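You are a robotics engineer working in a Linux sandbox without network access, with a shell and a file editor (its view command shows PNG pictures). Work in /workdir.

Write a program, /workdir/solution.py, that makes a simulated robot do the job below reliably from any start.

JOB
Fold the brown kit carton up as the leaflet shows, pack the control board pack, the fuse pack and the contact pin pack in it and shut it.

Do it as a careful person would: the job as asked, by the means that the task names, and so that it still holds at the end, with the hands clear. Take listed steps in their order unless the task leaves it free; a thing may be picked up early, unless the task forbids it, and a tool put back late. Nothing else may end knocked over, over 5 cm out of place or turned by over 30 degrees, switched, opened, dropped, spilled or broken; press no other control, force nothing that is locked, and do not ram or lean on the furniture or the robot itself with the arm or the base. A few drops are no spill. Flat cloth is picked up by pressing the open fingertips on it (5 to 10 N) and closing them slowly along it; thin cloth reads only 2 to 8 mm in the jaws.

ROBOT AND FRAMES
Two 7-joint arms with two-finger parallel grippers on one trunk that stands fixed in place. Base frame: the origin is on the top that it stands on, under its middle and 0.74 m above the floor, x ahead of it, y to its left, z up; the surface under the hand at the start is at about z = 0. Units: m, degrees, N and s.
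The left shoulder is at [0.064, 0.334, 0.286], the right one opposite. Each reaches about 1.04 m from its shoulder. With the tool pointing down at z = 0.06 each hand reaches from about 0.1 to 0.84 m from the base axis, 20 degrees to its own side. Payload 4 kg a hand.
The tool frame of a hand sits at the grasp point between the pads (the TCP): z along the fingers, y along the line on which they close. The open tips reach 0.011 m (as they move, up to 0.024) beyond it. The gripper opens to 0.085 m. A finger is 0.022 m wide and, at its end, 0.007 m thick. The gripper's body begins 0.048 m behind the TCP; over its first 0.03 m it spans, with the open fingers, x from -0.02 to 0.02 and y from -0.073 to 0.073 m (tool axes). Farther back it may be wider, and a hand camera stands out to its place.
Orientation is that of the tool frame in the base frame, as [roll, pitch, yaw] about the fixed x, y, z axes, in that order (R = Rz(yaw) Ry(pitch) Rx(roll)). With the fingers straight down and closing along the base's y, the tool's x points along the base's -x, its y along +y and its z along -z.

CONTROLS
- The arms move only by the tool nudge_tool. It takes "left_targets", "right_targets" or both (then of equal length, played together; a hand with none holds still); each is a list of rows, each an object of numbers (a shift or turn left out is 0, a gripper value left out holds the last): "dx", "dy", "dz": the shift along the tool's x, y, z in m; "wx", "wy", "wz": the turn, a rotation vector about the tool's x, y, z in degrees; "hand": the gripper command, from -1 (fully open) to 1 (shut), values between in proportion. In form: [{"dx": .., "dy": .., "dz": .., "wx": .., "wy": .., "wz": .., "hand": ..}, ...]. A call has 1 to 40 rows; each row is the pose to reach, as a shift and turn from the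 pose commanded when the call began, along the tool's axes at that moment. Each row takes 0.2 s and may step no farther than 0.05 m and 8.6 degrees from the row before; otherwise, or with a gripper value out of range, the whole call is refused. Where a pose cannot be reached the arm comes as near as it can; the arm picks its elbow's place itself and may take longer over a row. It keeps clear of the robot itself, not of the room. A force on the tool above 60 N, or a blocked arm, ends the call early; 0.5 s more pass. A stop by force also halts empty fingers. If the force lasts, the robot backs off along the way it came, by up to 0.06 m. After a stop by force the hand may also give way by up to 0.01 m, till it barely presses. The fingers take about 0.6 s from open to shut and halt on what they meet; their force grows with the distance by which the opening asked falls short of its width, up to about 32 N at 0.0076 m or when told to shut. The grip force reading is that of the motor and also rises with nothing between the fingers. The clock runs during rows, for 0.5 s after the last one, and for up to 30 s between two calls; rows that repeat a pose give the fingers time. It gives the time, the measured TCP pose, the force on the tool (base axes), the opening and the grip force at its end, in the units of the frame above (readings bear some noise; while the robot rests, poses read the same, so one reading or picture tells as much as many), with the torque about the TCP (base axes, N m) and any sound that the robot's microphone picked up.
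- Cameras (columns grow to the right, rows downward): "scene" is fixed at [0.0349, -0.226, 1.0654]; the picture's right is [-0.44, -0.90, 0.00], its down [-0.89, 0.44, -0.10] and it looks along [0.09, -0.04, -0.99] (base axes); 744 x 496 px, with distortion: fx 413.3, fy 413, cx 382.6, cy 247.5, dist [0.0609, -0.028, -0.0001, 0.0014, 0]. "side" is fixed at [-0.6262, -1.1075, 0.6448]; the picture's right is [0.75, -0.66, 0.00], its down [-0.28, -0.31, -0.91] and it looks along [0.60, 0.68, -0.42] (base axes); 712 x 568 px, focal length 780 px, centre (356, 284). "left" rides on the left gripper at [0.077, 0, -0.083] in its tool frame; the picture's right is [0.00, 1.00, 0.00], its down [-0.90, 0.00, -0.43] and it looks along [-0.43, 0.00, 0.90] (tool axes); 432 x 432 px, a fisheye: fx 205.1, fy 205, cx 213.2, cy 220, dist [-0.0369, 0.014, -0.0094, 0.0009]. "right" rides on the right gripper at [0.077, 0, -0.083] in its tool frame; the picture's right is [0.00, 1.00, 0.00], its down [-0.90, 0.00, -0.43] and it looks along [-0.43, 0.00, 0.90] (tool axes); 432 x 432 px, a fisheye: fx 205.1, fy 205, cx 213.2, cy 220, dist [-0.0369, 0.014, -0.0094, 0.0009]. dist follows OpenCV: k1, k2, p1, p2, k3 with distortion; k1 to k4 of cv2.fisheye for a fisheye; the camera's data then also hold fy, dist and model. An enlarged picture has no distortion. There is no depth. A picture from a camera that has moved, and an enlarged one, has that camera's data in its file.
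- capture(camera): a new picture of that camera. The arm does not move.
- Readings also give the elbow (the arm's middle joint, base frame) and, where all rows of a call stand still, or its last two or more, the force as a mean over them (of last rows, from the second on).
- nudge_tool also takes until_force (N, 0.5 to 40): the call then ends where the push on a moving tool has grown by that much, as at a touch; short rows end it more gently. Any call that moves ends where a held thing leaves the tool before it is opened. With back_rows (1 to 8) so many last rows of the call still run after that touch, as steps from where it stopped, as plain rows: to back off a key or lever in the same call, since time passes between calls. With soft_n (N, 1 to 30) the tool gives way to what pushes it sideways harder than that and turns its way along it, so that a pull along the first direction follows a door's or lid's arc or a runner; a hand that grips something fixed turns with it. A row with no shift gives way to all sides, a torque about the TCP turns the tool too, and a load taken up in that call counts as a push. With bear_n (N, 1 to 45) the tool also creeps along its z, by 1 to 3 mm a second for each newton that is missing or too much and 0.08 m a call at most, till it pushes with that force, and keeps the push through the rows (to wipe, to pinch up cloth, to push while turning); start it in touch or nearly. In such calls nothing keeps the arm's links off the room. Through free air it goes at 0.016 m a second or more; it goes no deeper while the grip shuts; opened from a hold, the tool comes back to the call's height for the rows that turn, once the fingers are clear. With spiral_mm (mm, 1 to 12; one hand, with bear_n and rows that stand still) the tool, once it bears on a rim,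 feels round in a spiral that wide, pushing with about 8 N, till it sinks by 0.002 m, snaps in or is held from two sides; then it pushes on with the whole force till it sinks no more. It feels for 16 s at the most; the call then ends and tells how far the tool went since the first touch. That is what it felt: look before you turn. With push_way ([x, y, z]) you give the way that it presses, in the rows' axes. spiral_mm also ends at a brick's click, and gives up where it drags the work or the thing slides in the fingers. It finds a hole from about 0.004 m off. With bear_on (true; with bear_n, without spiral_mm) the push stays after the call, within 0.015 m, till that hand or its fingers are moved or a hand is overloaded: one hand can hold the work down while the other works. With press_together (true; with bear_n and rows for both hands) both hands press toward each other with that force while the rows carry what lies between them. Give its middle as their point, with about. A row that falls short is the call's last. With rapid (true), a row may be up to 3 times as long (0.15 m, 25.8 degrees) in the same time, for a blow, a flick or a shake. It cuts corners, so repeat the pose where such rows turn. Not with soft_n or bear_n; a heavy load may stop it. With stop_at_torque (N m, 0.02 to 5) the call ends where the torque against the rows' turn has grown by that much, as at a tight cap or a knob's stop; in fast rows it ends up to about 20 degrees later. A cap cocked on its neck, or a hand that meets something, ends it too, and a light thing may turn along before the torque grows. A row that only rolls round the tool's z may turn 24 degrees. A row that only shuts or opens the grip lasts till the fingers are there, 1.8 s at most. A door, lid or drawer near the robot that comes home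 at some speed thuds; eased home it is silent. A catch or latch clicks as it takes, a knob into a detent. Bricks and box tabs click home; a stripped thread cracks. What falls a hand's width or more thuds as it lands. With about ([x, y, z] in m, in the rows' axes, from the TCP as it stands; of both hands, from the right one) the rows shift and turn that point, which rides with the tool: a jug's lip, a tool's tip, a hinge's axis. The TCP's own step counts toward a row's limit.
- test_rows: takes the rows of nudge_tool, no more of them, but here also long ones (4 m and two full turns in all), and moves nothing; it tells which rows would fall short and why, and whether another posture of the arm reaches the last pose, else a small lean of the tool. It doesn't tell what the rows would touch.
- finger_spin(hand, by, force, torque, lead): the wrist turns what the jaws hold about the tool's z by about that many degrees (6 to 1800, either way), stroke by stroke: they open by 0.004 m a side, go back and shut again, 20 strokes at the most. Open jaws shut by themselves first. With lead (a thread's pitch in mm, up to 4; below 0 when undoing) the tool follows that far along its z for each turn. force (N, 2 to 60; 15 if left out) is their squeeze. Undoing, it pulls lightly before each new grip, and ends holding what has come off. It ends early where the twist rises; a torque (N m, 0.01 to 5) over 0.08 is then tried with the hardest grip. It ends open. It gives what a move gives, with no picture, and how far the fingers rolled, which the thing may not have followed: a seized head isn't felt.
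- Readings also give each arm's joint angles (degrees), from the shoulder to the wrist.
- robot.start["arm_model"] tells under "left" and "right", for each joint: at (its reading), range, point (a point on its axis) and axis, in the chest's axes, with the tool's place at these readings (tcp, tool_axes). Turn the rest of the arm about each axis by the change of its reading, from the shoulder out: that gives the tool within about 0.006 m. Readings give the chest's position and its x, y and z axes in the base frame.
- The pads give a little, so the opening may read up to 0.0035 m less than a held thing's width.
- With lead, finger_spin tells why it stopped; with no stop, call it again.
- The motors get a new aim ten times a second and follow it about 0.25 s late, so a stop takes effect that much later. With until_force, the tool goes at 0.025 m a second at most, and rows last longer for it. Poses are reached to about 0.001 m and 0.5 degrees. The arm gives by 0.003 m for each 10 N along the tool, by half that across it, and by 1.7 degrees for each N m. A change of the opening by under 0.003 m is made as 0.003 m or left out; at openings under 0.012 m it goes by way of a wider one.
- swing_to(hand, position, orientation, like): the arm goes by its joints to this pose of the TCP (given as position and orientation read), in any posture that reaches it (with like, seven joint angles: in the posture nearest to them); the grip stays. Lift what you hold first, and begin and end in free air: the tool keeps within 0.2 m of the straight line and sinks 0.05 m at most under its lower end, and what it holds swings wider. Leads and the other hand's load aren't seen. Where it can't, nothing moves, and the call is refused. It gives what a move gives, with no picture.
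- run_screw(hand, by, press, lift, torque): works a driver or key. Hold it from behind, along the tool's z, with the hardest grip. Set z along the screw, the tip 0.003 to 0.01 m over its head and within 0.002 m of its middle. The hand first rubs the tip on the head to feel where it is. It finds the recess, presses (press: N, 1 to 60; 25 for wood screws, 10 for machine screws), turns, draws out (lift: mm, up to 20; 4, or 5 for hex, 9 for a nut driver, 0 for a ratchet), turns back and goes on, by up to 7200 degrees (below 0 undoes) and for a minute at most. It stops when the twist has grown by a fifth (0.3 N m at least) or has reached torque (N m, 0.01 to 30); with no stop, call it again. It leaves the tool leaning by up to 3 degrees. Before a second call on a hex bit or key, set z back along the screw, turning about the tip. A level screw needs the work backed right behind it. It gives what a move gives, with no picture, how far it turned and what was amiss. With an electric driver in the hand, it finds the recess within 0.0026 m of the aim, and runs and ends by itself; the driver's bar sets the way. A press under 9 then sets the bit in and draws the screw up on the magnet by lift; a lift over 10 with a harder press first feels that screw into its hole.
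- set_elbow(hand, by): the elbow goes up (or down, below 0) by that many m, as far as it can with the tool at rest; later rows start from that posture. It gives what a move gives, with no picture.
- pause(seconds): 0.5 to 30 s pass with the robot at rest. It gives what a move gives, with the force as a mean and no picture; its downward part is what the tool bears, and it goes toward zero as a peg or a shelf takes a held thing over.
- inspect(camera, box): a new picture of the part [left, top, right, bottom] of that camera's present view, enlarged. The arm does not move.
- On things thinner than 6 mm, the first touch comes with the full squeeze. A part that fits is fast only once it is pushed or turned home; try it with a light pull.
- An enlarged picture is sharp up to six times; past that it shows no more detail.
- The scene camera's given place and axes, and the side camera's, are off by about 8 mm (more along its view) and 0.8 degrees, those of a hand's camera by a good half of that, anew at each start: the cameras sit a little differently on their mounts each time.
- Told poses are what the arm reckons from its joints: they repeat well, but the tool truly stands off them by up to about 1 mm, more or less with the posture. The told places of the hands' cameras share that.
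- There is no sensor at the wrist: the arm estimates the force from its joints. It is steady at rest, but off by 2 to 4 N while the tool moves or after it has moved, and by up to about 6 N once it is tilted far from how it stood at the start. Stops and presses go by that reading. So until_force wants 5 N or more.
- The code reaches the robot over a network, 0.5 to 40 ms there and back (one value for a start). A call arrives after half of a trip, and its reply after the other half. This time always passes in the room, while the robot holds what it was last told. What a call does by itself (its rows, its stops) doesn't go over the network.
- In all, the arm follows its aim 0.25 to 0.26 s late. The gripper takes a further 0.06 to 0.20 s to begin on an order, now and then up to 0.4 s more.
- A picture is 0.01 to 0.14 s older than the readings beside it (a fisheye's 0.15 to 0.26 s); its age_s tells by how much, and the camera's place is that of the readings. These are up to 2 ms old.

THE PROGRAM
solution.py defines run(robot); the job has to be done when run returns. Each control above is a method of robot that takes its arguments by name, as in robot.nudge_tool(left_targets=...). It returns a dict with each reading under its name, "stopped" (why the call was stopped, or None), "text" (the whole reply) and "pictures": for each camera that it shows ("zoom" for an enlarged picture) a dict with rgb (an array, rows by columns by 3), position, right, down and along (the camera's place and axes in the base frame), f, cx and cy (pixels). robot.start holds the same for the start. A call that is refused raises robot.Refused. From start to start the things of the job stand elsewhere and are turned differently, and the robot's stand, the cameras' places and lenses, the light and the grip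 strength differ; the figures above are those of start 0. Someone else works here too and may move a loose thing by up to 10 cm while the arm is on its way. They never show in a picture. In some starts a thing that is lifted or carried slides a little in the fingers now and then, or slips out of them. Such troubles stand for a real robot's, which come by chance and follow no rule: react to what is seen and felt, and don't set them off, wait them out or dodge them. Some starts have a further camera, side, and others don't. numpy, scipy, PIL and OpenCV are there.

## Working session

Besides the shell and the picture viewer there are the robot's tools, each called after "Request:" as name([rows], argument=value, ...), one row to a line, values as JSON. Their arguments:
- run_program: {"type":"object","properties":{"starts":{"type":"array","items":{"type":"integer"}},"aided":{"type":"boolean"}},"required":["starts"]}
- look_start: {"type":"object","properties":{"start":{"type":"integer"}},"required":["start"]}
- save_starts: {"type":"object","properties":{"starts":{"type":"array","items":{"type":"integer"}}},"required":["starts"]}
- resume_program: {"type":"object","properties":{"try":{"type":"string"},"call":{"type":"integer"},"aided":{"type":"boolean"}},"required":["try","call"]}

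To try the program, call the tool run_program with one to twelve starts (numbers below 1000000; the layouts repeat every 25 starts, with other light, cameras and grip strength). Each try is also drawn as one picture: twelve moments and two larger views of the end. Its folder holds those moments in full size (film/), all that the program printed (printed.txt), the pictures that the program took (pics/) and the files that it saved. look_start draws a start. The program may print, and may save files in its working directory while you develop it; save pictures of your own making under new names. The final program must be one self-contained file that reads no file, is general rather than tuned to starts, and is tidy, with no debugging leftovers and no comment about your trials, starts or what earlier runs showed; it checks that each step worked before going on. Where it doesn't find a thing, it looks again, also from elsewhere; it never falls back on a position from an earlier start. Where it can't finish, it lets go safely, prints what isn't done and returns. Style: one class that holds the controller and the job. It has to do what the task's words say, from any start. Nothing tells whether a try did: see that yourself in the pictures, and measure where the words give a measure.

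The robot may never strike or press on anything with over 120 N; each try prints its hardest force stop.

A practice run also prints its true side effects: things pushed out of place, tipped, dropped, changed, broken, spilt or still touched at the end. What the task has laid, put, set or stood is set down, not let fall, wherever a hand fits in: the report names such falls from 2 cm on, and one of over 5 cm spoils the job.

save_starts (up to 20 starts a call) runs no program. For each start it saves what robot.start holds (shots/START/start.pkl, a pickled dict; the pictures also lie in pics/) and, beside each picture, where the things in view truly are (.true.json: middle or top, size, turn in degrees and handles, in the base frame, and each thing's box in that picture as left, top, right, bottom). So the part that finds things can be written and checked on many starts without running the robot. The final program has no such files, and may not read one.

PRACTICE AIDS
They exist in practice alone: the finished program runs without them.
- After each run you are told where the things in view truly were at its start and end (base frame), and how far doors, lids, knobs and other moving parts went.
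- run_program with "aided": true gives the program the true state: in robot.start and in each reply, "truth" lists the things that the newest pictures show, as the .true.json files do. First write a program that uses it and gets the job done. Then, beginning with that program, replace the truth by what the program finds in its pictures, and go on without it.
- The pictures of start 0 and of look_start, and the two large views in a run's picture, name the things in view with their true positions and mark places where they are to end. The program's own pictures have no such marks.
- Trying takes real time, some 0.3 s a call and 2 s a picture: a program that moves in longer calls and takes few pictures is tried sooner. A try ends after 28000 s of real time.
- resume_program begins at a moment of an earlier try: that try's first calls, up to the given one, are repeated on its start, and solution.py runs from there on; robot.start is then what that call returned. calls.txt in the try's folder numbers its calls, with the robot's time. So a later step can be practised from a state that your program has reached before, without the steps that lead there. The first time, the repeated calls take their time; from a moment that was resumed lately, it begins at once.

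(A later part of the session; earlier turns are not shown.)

```bash
cd /workdir/dev; cat mk.sh; wc -l p*.py
```

```text
#!/bin/bash
cd /workdir; cat dev/p0_head.py dev/p1_motion.py $(ls dev/p2_vision.py 2>/dev/null) dev/p3_job.py dev/foot_dev.py dev/${1:-t.py} > solution.py; python3 -m py_compile solution.py
   301 p0_head.py
   410 p1_motion.py
   416 p2_vision.py
   914 p3_job.py
    17 pk.py
    10 pk2.py
     9 pv.py
  2077 total
```

```bash
cd /workdir/dev; sed -n 1,520p p3_job.py
```

```text
    # ------------------------------------------------------------------ the carton's frame

    def at(self, u, v, height=CARD / 2):
        return apply(self.carton, (u, v, height - CARD / 2))

    @property
    def across(self):
        return self.carton[:3, 0]

    @property
    def lengthwise(self):
        return self.carton[:3, 1]

    def crease(self, name, offset=0.0):
        """A point of a panel's crease, the way outward and the way up from it when unfolded."""
        panel = PANELS[name]
        pose = self.carton @ panel_pose(panel.parent, self.angles)
        return apply(pose, panel.crease + offset * np.abs(np.cross(panel.way, UP))), pose[:3, :3] @ panel.way, pose[:3, 2]

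    def closings(self):
        return self.across, -self.across, self.lengthwise, -self.lengthwise

    def slanted(self, axes, degrees):
        """These tool axes with the wrist leaning across the carton, to its far side."""
        return turn(np.cross(UP, self.across), degrees) @ axes

    # ------------------------------------------------------------------ pinning the carton down

    def pins(self, *spots):
        """Shut fingertips bear on the flat card at one of these spots (u, v, cost), if the table is under it."""
        moves, spots = [], [spot for spot in spots if self.inland[cells(self.at(*spot[:2]))] > 0.02]
        leans = [np.zeros(3)] + [size * turn(UP, bearing) @ self.across for size in (16, 30) for bearing in range(0, 360, 45)]
        for closing, lean in product(self.closings(), leans):
            axes = tool_axes(closing, lean)
            for (u, v, cost), hand in product(spots, HANDS):
                down = tip_at(self.at(u, v, CARD) - tip_corner(axes, -UP), axes)
                moves.append(Move(hand, [moved(down, 0.085 * UP), down], cost + (np.linalg.norm(lean) / 45) ** 2, (u, v, 0.014)))
        return moves

    def rim_pins(self, places):
        """The fingertips, leaning outward, bear on the outer edge of the rim and leave the opening free."""
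        moves, out = [], -self.lengthwise
        for u, hand, closing, lean, slant in product(places, HANDS, self.closings()[:2], (28, 36), (0, 14, 26)):
            axes = self.slanted(tool_axes(closing, lean * out), slant)
            down = self.corner_at(self.at(u, -0.072, 0.0555 + FINGER_THICK * abs(axes[2, 1])), axes)
            moves.append(Move(hand, [moved(down, 0.05 * UP), down], (slant / 25) ** 2 - lean / 50, (u, -0.078, 0.008)))
        return moves

    def corner_at(self, point, axes):
        """Shut fingertips that lean out over the front wall, with the middle of their upper edge at this point."""
        edge = max((FINGER_WIDTH / 2 * axes[:, 0], FINGER_THICK * axes[:, 1]), key=lambda half: abs(unit(half) @ self.lengthwise))
        return tip_at(point - edge * np.sign(edge @ self.lengthwise), axes)

    def pin(self, move):
        """Feels for the card, then bears on it by aiming so much below it."""
        hand, down, depth = move.hand, self.corrected(move.steps[-1]), move.tag[2]
        self.play({hand: [moved(down, 0.016 * UP)]}, 0.025)
        self.pinning = (hand, move.tag)
        met = self.play({hand: [moved(down, -0.006 * UP)]}, 0.005, until_force=32)
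        early = self.lag(hand)[2] - 0.006
        if not (met and abs(early) < 0.0045 and self.play({hand: [moved(down, (early - depth) * UP)]}, 0.005)
                and self.lag(hand)[2] > depth / 2):
            self.unpin()
            raise Stuck("a fingertip did not come down on the card")

    def unpin(self):
        if self.pinning:
            hand, self.pinning = self.pinning[0], None
            self.rise(hand)

    def rise(self, hand, height=0.09):
        now = self.aim[hand]
        self.play({hand: [moved(now, max(0.015, height - tip_of(now)[2]) * UP)]}, 0.025)

    def pair(self, fold, without=()):
        """The best way for both arms to make a fold: (cost, the working arm's plan, the pinning arm's plan).

        There is no plan for the pinning arm if it can stay as it is.
        """
        best = (np.inf, None, None)
        for work in fold.works(fold.name) if self.mount_gap(apply(self.carton, self.swept(fold.after))) > 0 else ():
            self.update_obstacles((*without, *work.moving))
            moves = [move._replace(cost=move.cost * (1 + 2 * self.setbacks)) for move in work.moves]
            plans = [plan for plan in self.plans(moves) if plan.cost < best[0] - 0.5]
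            self.update_obstacles(without)
            if plans and self.pinning and any(self.pinning[1] == pin.tag for pin in work.pins):
                holder = self.balls_now(self.pinning[0])
                cost, plan = self.best_beside(plans, OTHER[self.pinning[0]], [holder], best[0])
                if plan and self.clearance(holder, 0.005, work.by_rim) > 0:
                    best = (cost, plan, None)
            if plans and best[0] > plans[0].cost + 1:
                hands = {OTHER[plan.move.hand] for plan in plans}
                fresh = self.best_pair(plans, self.plans([pin for pin in work.pins if pin.hand in hands], 0.005, work.by_rim))
                best = fresh if fresh[0] < best[0] - 0.5 else best
        self.update_obstacles()
        return best

    def stage(self, plan, pin):
        """Pins the carton and brings the other hand to the start of its move. Tells whether all is ready for it."""
        self.planned = self.carton
        if pin:
            self.unpin()
            self.take_up(pin, plan)
            self.track()
            if apart(self.carton, self.planned) > 0.015:
                return False
            self.pin(pin.move)
        elif not self.travel(plan.move.hand, plan.joints[0], plan.move.steps[0].width):
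            return False
        self.track()
        return bool(self.pinning) and apart(self.carton, self.planned) < 0.015

    def corrected(self, step):
        """A planned step, moved along with what the carton has moved since."""
        return Step(self.carton @ np.linalg.inv(self.planned) @ step.pose, step.width)

    def perform(self, hand, strokes, shift=0.0):
        for stroke in strokes:
            self.do(hand, Stroke(*stroke), shift)

    def do(self, hand, stroke, shift=0.0):
        if not self.play({hand: [moved(self.corrected(step), shift) for step in stroke.steps]}, stroke.pace):
            raise Stuck("a hand was stopped on its way")
        if stroke.hold:
            self.note(self.robot.pause(seconds=stroke.hold))

    # ------------------------------------------------------------------ folding a panel that lies flat

    def nose_at(self, point, out, axes):
        """The shut fingertips with their lower front edge at this point, facing against `out`."""
        corner = tip_corner(axes, -out - UP)
        return tip_at(point - corner - UP * (tip_corner(axes, -UP)[2] - corner[2]), axes)

    def lift_grips(self, out, fair_lean=20):
        """Ways to hold the shut fingers against a cut edge, with what each costs."""
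        along = np.cross(out, UP)
        for sign, lean in product((1, -1), (4, 14, 24)):
            yield tool_axes(sign * along, -lean * out), (lean / fair_lean) ** 2
            for slant in (0, -10, 10):
                yield tool_axes(sign * out, slant * along - lean * out), (lean / fair_lean) ** 2 + 3 + abs(slant) / 10

    def lift_strokes(self, crease, out, length, axes, gap=0.009):
        """The fingertips bear on a panel's cut edge and lift it a little by friction; then they bear on it anew."""
        def nose(radius, degrees):
            return self.nose_at(crease + turn(np.cross(out, UP), degrees) @ (radius * out - 0.002 * UP), out, axes)

        down, touch = nose(length + gap, 0), nose(length - 0.008, 0)
        short = [nose(length - 0.009, a) for a in np.linspace(5, 31, 6)]
        return [([moved(down, 0.09 * UP), moved(down, 0.012 * UP)], 0.025), ([down, touch], 0.005), (short, 0.006, 3),
                ([moved(short[-1], 0.024 * out), moved(down, 0.008 * UP), down, nose(length - 0.005, 0)], 0.008)]

    def lift(self, name, move):
        """Plays a move that begins with lift strokes. A flat panel's edge is found by feel, and must come along."""
        hand, (approach, touch, short, again, *rest) = move.hand, move.tag
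        out = self.carton[:3, :3] @ PANELS[name].way
        self.perform(hand, [approach])
        if self.angles.get(name, 0) > 12:
            return self.perform(hand, [(again.steps[2:], again.pace), *rest])
        self.perform(hand, [(touch.steps[:1], 0.005)], -0.0025 * UP)
        ground = self.lag(hand)[2] - 0.003 if self.lag(hand)[2] > 0.001 else 0.0
        for wanted, height in ((0.0055, 0), (0.006, 0.0013), (0.0065, -0.0005), (0.005, 0.002), (0.0075, 0.0005)):
            shift = (ground + height) * UP
            self.perform(hand, [touch], shift)
            for _ in range(3):
                missing = wanted - self.lag(hand) @ out
                if abs(missing) < 0.001:
                    break
                shift = shift - 1.2 * missing * out
                self.perform(hand, [(touch.steps[-1:], 0.005)], shift)
            self.perform(hand, [short], shift)
            if self.lag(hand) @ out > 0.0025:
                return self.perform(hand, [again, *rest], shift)
            self.perform(hand, [(again.steps[:2], 0.02)], shift)
        self.rise(hand)
        raise Stuck("the edge of a panel does not come up")

    def flat_work(self, name, length, angle, offset, spots):
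        """Shut fingers carry a panel past upright and hold it there, so that it springs back to where it is wanted."""
        moves = []
        crease, out, up = self.crease(name, offset)
        points = [crease + turn(np.cross(out, up), a) @ ((length - 0.009) * out - CARD / 2 * up)
                  for a in np.linspace(6, angle, int(angle / 6))]
        for axes, cost in self.lift_grips(out):
            arc = [self.nose_at(point, out, axes) for point in points]
            back = arc[:int(len(arc) * 0.45):-2]
            strokes = self.lift_strokes(crease, out, length, axes) + [(arc, 0.008, 6), (back + [moved(back[-1], 0.06 * UP)], 0.02)]
            moves += [move_of(hand, strokes, 5 * abs(offset) + cost) for hand in HANDS]
        return Work(moves, self.pins(*spots), [other for other in PANELS if name in (other, PANELS[other].parent)])

    def side_works(self, name):
        sign = PANELS[name].way[0]
        return (self.flat_work(name, 0.048, 162, v, [(-sign * 0.02, v, 0), (-sign * 0.06, v, 0)]) for v in (0, -0.045, 0.045))

    def wing_works(self, name):
        u = -PANELS[name].way[0] * 0.05
        return [self.flat_work(name, 0.040, 167, 0, [(u, 0.21, 0), (u, 0.18, 1), (u, 0.24, 1)])]

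    def flap_works(self, name):
        return (self.flat_work(name, 0.0394, 102, u, [(u, 0.05, 0), (u, 0.15, 0), (u, 0, 0.3)]) for u in (0, -0.04, 0.04))

    # ------------------------------------------------------------------ the ears

    def ear_works(self, name):
        """Shut fingers sweep an ear round its upright crease, well past square, with their knuckles above the walls.

        Near square they rise and draw toward the crease, which keeps the ear's corner out of the slots in the floor.
        """
        moves, sweep = [], np.linspace(-56, 145, 21)
        places = np.column_stack([sweep, np.interp(sweep, (-56, 60, 112, 145), (0.02, 0.014, 0.018, 0.012)),
                                  np.interp(sweep, (-56, 0, 55, 112, 145), (0.042, 0.047, 0.046, 0.034, 0.042))])
        crease, out, up = self.crease(name)
        inward, side = unit(up * (1, 1, 0)), self.crease(PANELS[name].parent)[0]
        hinge = side + out * (out @ (crease - side)) - 0.0012 * inward
        leans = [np.zeros(3), 12 * inward, 12 * out, 22 * inward, 14 * (inward + out)]
        for closing, lean in product(self.closings(), leans):
            if abs(closing @ inward) > 0.7 and lean @ inward < 10:      # the fingers' backs would push the side wall over
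                continue
            axes = tool_axes(closing, lean)
            knuckle = 0.02 * abs(axes[2, 1]) + 0.012 * abs(axes[2, 0]) + 0.041 * (1 + axes[2, 2])

            def against(degrees, height, reach=0.042):
                fold = turn(np.cross(out, inward), degrees)
                push, height = fold @ inward, height + knuckle
                overhang = max(0.0, push @ axes[:, 2] / axes[2, 2]) * (0.046 - height)
                return tip_at(hinge + height * UP + reach * fold @ out - (CARD / 2 + overhang + tip_corner(axes, push) @ push) * push, axes)

            arc = [against(*place) for place in places]
            back = [against(*pair) for pair in np.linspace((130, 0.011), (70, 0.006), 5)]
            strokes = [([moved(arc[0], 0.08 * UP), arc[0]], 0.025), (arc, 0.015, 5), (back + [moved(back[-1], 0.08 * UP)], 0.02)]
            moves += [move_of(hand, strokes, (np.linalg.norm(lean) / 16) ** 2) for hand in HANDS]
        return [Work(moves, self.pins(*((u, v, 0) for u in (-0.03, 0.03) for v in (-0.045, 0.045)), (0, 0.1, 0.2), (0, -0.1, 0.2)))]

    # ------------------------------------------------------------------ the front wall

    def front_pins(self):
        """A pin on the floor keeps the blank from buckling up."""
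        return self.pins((0, 0, 0), (0, 0.045, 0.2), (0, 0.09, 1.5), (0, 0.15, 2))

    def inner_wall(self, wall, roll):
        """With the front wall and the roll at these angles: the inner wall's outer face at its crease,
        the way along it and the way out of it."""
        rim = np.interp(roll, (0, 20, 110, 180), (0, 10, 20, 65))
        pose = self.carton @ panel_pose("inner", {"front": wall, "rim": rim, "inner": roll - rim})
        return apply(pose, PANELS["inner"].crease - CARD / 2 * UP), -pose[:3, 1], -pose[:3, 2]

    def bend_works(self, _):
        """Shut fingers bend the inner wall's own crease. They bear toward it all the way, which spares the rim's."""
        moves, out = [], -self.lengthwise
        for hand, (axes, cost) in product(HANDS, self.lift_grips(out, 11)):
            arc = []
            for roll in np.linspace(14, 120, 21):
                crease, along, normal = self.inner_wall(0, roll)
                below = np.interp(roll, (45, 100, 135), (0.008, 0.014, 0.018))
                arc.append(self.nose_at(crease + 0.04 * along + below * (axes[:, 2] if normal @ axes[:, 2] > 0 else -along), out, axes))
            back = arc[-2:8:-2]
            moves.append(move_of(hand, self.lift_strokes(self.at(0, -0.128), out, 0.0482, axes)
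                                 + [(arc, 0.008, 2), (back + [moved(back[-1], 0.01 * out + 0.05 * UP)], 0.015)], cost))
        return [Work(moves, self.front_pins(), FRONT)]

    def pinch_works(self, _):
        """One open finger stands the inner wall up. Then the hand grips it, presses its crease on the table and bends it on."""
        moves, out, crease = [], -self.lengthwise, self.at(0, -0.131)
        for hand, sign, slant in product(HANDS, (1, -1), (0, -12, 12)):
            axes = tool_axes(sign * out, slant * self.across)
< truncated lines 265-301 >
...1, -1), (0, -10, 10)):
            def leaning(degrees):
                return turn(np.cross(out, UP), degrees) @ tool_axes(sign * out, slant * self.across)

            def tips(*places):
                return [tip_at(self.at(0, v, height), leaning(lean)) for lean, v, height in places]

            arc, axes = [], leaning(4)
            for wall, roll, reach in path:
                crease, along, normal = self.inner_wall(wall, roll)
                back = 0.004 * (normal + axes[:, 2]) + 0.0075 * np.clip(normal @ axes[:, 1] / 0.4, -1, 1) * axes[:, 1]
                arc.append(tip_at(crease + reach * along + back, axes))
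            if self.angles["rim"] > 25:          # rolled before, the inner wall lies too flat to draw the front wall up by it
                arc[:8] = tips((4, -0.132, 0.026), (4, -0.114, 0.033), (4, -0.1, 0.038), (4, -0.0885, 0.04),
                               (4, -0.0875, 0.046), (4, -0.083, 0.0505), (4, -0.071, 0.052), (4, -0.054, 0.046))
            moves.append(move_of(hand, [
                ([moved(arc[0], 0.06 * UP), arc[0]], 0.025), (arc[:8], 0.006), (arc[8:], 0.005),
                (tips((4, -0.060, 0.015), (4, -0.065, 0.014), (4, -0.065, 0.001), (8, -0.068, 0.001), (8, -0.068, -0.004)), 0.003),
                (tips((8, -0.068, 0), (14, -0.074, 0)), 0.002), (tips((14, -0.074, -0.01)), 0.003),
                (tips((8, -0.062, 0.008), (8, -0.05, 0.022), (4, -0.05, 0.062), (0, -0.069, 0.062)), 0.02),
                (tips((0, -0.069, 0.035)), 0.005), (tips((0, -0.069, 0.1)), 0.02)], (slant / 12) ** 2))
        return [Work(moves, self.front_pins(), FRONT)]

    def roll(self, _, move):
        """The rim gives slowly, so the knuckle bears on it longer and harder until the tabs click. The carton may creep meanwhile."""
        hand, (*rolling, slide, press, clear, seat, away) = move.hand, move.tag
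        self.sounds.clear()
        self.perform(hand, rolling)
        self.angles = {**self.angles, "front": 90, "rim": 70, "inner": 100}
        for farther, deeper in product((0, 0.001, 0.003, 0.006), (0, 0.002, 0.004)):
            if farther and not deeper and not self.sounds:
                self.follow(self.look(*HANDS), ())
            if not self.sounds and (not deeper or np.linalg.norm(self.state[hand + "_force"]) < 49):
                self.perform(hand, [slide] * (not deeper) + [(press.steps, press.pace, 2)], -farther * self.lengthwise - deeper * UP)
        if self.sounds:
            return self.perform(hand, [clear, seat, away])
        self.perform(hand, [clear, away])
        self.angles = {**self.angles, "front": 48, "rim": 38, "inner": 72}
        raise Stuck("the tabs of the front wall do not click into their slots")

    # ------------------------------------------------------------------ the back wall and the lid

    def lid_works(self, _):
        """A hand pinches a wing and swings back wall and lid up in one piece, leaning away from the flap as it goes."""
        moves, out, path = [], self.lengthwise, np.linspace((self.angles["back"], self.angles["lid"]), (92, 5), 16)
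        flaps = [apply(self.carton @ panel_pose("flap", {**self.angles, "back": back, "lid": lid}), SURFACES["flap"]) for back, lid in path]
        for side, hand, sign, first, last in product((1, -1), HANDS, (1, -1), (20, 0, -20), (-48, -60)):
            def holding(back, lid, width=0.0):
                axes = tool_axes(sign * self.across, np.interp(back, (0, 95), (first, last)) * out)
                pose = self.carton @ panel_pose("lid", {"back": back, "lid": lid})
                return tip_at(apply(pose, (side * 0.086, 0.182, 0.026)) + 0.012 * axes[:, 2], axes, width)

            down, arc, free = holding(*path[0], 0.03), [holding(*pair) for pair in path], holding(84, 4, 0.02)
            if min(hand_gap([step], flap) for step, flap in zip(arc[::3], flaps[::3])) > 0.007:
                moves.append(move_of(hand, [
                    ([moved(down, 0.07 * UP), down], 0.025), (arc[:1], 0.01), (arc[1:], 0.015, 5), ([holding(84, 4)], 0.02),
                    ([free], 0.01), ([moved(free, -0.05 * free.pose[:3, 2])], 0.025)], 1.5 - (first + 48) / 50 - (last + 48) / 40))
        raised = self.carton_points(angles={**self.angles, "back": 94, "lid": 7}, without=[name for name in PANELS if name not in LID[1:]])
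        on_floor = self.pins(*((u, v, 0) for u in (-0.05, 0, 0.05) for v in (-0.04, -0.015)))
        return [Work(moves, [pin for pin in on_floor if hand_gap(pin.steps[-1:], raised) > 0.008], LID),
                Work(moves, self.rim_pins((0, -0.045, 0.045)), LID, True)]

    def shut_work(self, u):
        """One open finger carries the lid over, drawing it forward, which keeps the back wall up.
        Then the hand slides back till its other finger stands behind the back wall, and presses the lid home."""
        moves, out, now = [], self.lengthwise, (self.angles["back"], self.angles["lid"])

        def on_lid(back, lid, reach):
            pose = self.carton @ panel_pose("lid", {"back": back, "lid": lid})
            return apply(pose, PANELS["lid"].crease + (u, reach, -CARD / 2)), pose[:3, 2]

        for hand, sign, slant in product(HANDS, (1, -1), (0, 13, 24)):
            def leaning(degrees):
                return self.slanted(tool_axes(sign * out, degrees * out), slant)

            def pressing(lid, reach, lean, back=90):
                point, push = on_lid(back, lid, reach)
                return tip_at(point - open_tip(leaning(lean), -out, push), leaning(lean), WIDE)

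            def caging(lid, lean, gap=0.0):
                step, along = pressing(lid, 0.08, lean), on_lid(90, lid, 1)[0] - on_lid(90, lid, 0)[0]
                rear = tip_of(step) + WIDE / 2 * sign * step.pose[:3, 1] - self.at(0, 0.0785 + gap)
                return moved(step, -along * (rear @ out) / (along @ out))

            axes = leaning(19)
            if sum(now) < 75:
                over = [tip_at(on_lid(back, lid, 0.1446)[0] + below * axes[:, 2] + (WIDE / 2 + 0.0115) * sign * axes[:, 1], axes, WIDE)
                        for back, lid, below in np.linspace((now[0] - 10, now[1], 0.034), (84, 8, 0.026), 7)]
                over = [moved(step, max(0.0, 0.024 - tip_of(step)[2]) * UP) for step in over]
                over += [pressing(lid, 0.115, 19) for lid in (15, 25, 35, 43, 50)]
            else:
                back, lid = np.minimum(now, (85, 50))
                places = [*np.linspace((lid, 0.006, 19, back - 8), (lid, 0.012, 19, 90), 4), *np.linspace((lid, 0.03, 19, 90), (max(50, lid + 5), 0.115, 19, 90), 7)]
                over = [pressing(*place) for place in places]
            start = moved(over[0], 0.034 * out)
            moves.append(move_of(hand, [
                ([moved(start, 0.06 * UP), start], 0.025), (over, 0.012), ([pressing(lid, 0.115, 19) for lid in (58, 65)], 0.012),
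                ([caging(65, 19, 0.009), caging(65, 31, 0.009), caging(64, 31)], 0.006),
                ([caging(68, 29), caging(73, 27), caging(78, 24)], 0.004), ([moved(caging(83, 22), -0.003 * out)], 0.003),
                ([moved(step, -0.005 * out) for step in (caging(87, 19), caging(91.5, 17))], 0.004, 4),
                ([moved(caging(86, 17), height * UP) for height in (0, 0.08)], 0.008)], (slant / 20) ** 2 + 8 * abs(u)))
        return Work(moves, self.rim_pins((u,)), LID, True)

    def shut_works(self, _):
        return (self.shut_work(u) for u in (0.03, 0, 0.045))

    def tuck_steps(self, u, pinning, farther):
        """The pinning hand leaves the rim, folds the flap in with the edge of its fingertips, goes down with it
        and draws back. It goes a little farther than the flap, since both hands give."""
        lean = np.degrees(np.arctan2(pinning[:, 2] @ self.lengthwise, -pinning[2, 2]))
        axes = turn(np.cross(UP, self.lengthwise), lean - 13) @ pinning

        def on_flap(lid, flap, reach, beyond):
            pose = self.carton @ panel_pose("flap", {"back": 90, "lid": lid, "flap": flap})
            return self.corner_at(apply(pose, PANELS["flap"].crease + (u, reach, -CARD / 2)) + beyond * self.lengthwise, axes)

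        arc = [on_flap(*place) for place in np.linspace((64, self.angles["flap"] - 8, 0.033, 0), (64, 102, 0.025, farther), 10)]
        down = [on_flap(lid, 102, reach, farther) for lid, reach in ((68, 0.024), (73, 0.023), (78, 0.021))]
        return ([self.corner_at(self.at(u, -0.082, 0.058), pinning), self.corner_at(self.at(u, -0.108, 0.075), pinning)],
                [self.corner_at(self.at(u, -0.102, 0.118), axes), moved(arc[0], -0.008 * axes[:, 2])], arc, down,
                [moved(down[-1], -0.02 * self.lengthwise + 0.004 * UP), moved(down[-1], -0.05 * self.lengthwise + 0.05 * UP)])

    def shut(self, _, move):
        """Once the carton is free, the finger behind it pushes it on a little, and so is sure to hold the back wall up.
        If the lid resists, it is let up again and the flap is folded in farther."""
        hand, (approach, over, down, cage, lower, enter, press, away) = move.hand, move.tag
        other, (u, _, _) = self.pinning
        for strokes in ([approach, over], [down]):
            self.perform(hand, strokes)
            if self.lag(hand)[2] > 0.005:
                self.perform(hand, [(over.steps[:-4:-1], over.pace)])
                raise Stuck("a wing of the lid does not go in")
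        self.perform(hand, [cage])
        self.pinning, pinning = None, self.aim[other].pose[:3, :3]
        self.play({other: self.tuck_steps(u, pinning, 0)[0]}, 0.015)
        for farther in (0.005, 0.008, 0.011):
            self.carton = shifted(self.carton, *(-0.005 * self.lengthwise[:2]), 0)
            _, reach, fold, follow, back = self.tuck_steps(u, pinning, farther)
            self.perform(hand, [(cage.steps[-1:], 0.004)])
            if (self.play({other: reach}, 0.015) and self.play({other: fold}, 0.004)
                    and self.play({hand: [self.corrected(step) for step in lower.steps], other: follow}, 0.004)
                    and self.play({other: back}, 0.01) and self.lag(hand)[2] < 0.003):
                self.perform(hand, [enter])
                if self.lag(hand)[2] < 0.004:
                    return self.perform(hand, [press, away])
        raise Stuck("the flap does not go in behind the front wall")

    # ------------------------------------------------------------------ making room

    def drag_moves(self, goal):
        """The open fingertips bear on a flat panel and take the carton along to the goal.

        They can turn it only while it slides, so on a short way they rub it to and fro.
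        They slip on it, and must not run into a folded ear, wing or flap by that.
        """
        rubs = int((0.012 * abs(turn_between(self.carton, goal)) - np.linalg.norm((goal - self.carton)[:2, 3])) / 0.036 + 0.8)
        poses = poses_between(self.carton, goal, max(5, 2 * rubs + 1))
        if rubs > 0:
            poses = [shifted(pose, *(0.018 * np.sin(k * np.pi / 2) * pose[:2, 1]), 0) for k, pose in enumerate(poses)]
        spots, height = [(0, 0.03, self.across, 0.1), (0, -0.03, self.across, 0.2)], CARD
        if self.angles["back"] < 5:
            spots += [(0, 0.1, self.across, 0), (0, 0.2, self.lengthwise, 0.3)]
            spots += [(u, 0.02, self.lengthwise, 0.3) for u in (-0.04, 0.04)]
            spots += [(0, v, self.across, 0.3) for v in (0.17, 0.22) if self.angles["near wing"] < 5]
        elif self.angles["lid"] > 80:
            spots, height = [(0, 0.04, self.across, 0)], 0.0495
        elif self.packed:
            spots, height = [(0, -0.02, self.across, 0)], CARD + 0.019
        moves, card = [], self.carton_points()
        raised = card[card[:, 2] > height + 0.007]
        loose = [name for name in PANELS if name.split()[-1] in ("ear", "wing", "flap") and self.angles[name] > 30 and height == CARD]
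        loose = self.carton_points(without=[name for name in PANELS if name not in loose])
        for (u, v, way, cost), sign, lean in product(spots, (1, -1), (0, -14, 14, -28, 28)):
            axes = tool_axes(sign * way, lean * np.cross(way, UP))
            down = np.linalg.inv(self.carton) @ tip_at(self.at(u, v, height + FINGER_WIDTH / 2 * abs(axes[2, 0])), axes, WIDE).pose
            path = [Step(pose @ down, WIDE) for pose in poses]
            slipped = [moved(path[0], share * (goal - self.carton)[:3, 3]) for share in (0.1, 0.25)]
            if (self.inland[cells([apply(step.pose, (0, y, 0)) for step in path for y in (-0.046, 0.046)])].min() > 0.005
                    and hand_gap([moved(path[0], rise * UP) for rise in (0, 0.025, 0.05)], raised) > 0.006 and hand_gap(slipped, loose) > 0):
                moves += [Move(hand, [moved(path[0], 0.08 * UP), *path, moved(path[-1], 0.08 * UP)], cost + (lean / 25) ** 2, goal) for hand in HANDS]
        return moves

    def drag(self, goal):
        """One pull toward the goal, or as much of the way as a hand can follow. The card lags behind the fingers."""
        self.unpin()
        self.planned, parts = self.carton, [toward(self.carton, goal, share) for share in (1.15, 0.75, 0.4)]
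        self.update_obstacles(without=(*PANELS, *self.packed))
        plan = next((plans[0] for part in parts if (plans := self.lone_plans(self.drag_moves(part), 0.005))), None)
        self.update_obstacles()
        if not plan:
            raise Stuck("no hand can draw the carton to where there is room")
        self.make_way(plan)
        self.take_up(plan)
        self.track()
        if apart(self.carton, self.planned) > 0.012:
            return
        hand, (_, *path, _) = plan.move.hand, plan.move.steps
        self.play({hand: [moved(path[0], 0.008 * UP)]}, 0.025)
        sink = 0.003
        for _ in range(3):
            self.play({hand: [moved(path[0], -sink * UP)]}, 0.004)
            missing = 0.003 - self.lag(hand)[2]
            if abs(missing) < 0.0008:
                break
            sink += missing
        self.play({hand: [moved(step, -sink * UP) for step in path]}, 0.008)
        self.play({hand: [tip_at(tip_of(path[-1]) + height * UP, path[-1].pose[:3, :3], width)
                          for height, width in ((0.008, WIDE), (0.012, 0.055), (0.08, 0.055))]}, 0.015)
        self.carton = toward(self.carton, plan.move.tag, 0.8)
        self.track()

    def swept(self, after):
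        """Points of the carton, in its own frame, at several moments of a fold that leaves these angles."""
        return np.concatenate([self.carton_points(np.eye(4), angles={
            **self.angles, **{name: (1 - k) * self.angles[name] + k * angle for name, angle in after.items()}}) for k in (0, 0.4, 0.7, 1)])

    def mount_gap(self, points):
        """How far those of the points that are off the table keep from the robot's fixed parts."""
        points, mounts = points[(points[:, 2] > 0.02) & (points[:, 0] < 0.15)], self.mounts[self.mounts[:, 2] < 0.2]
        return (np.linalg.norm(points[:, None] - mounts[:, :3], axis=-1) - mounts[:, 3]).min(initial=1)
```

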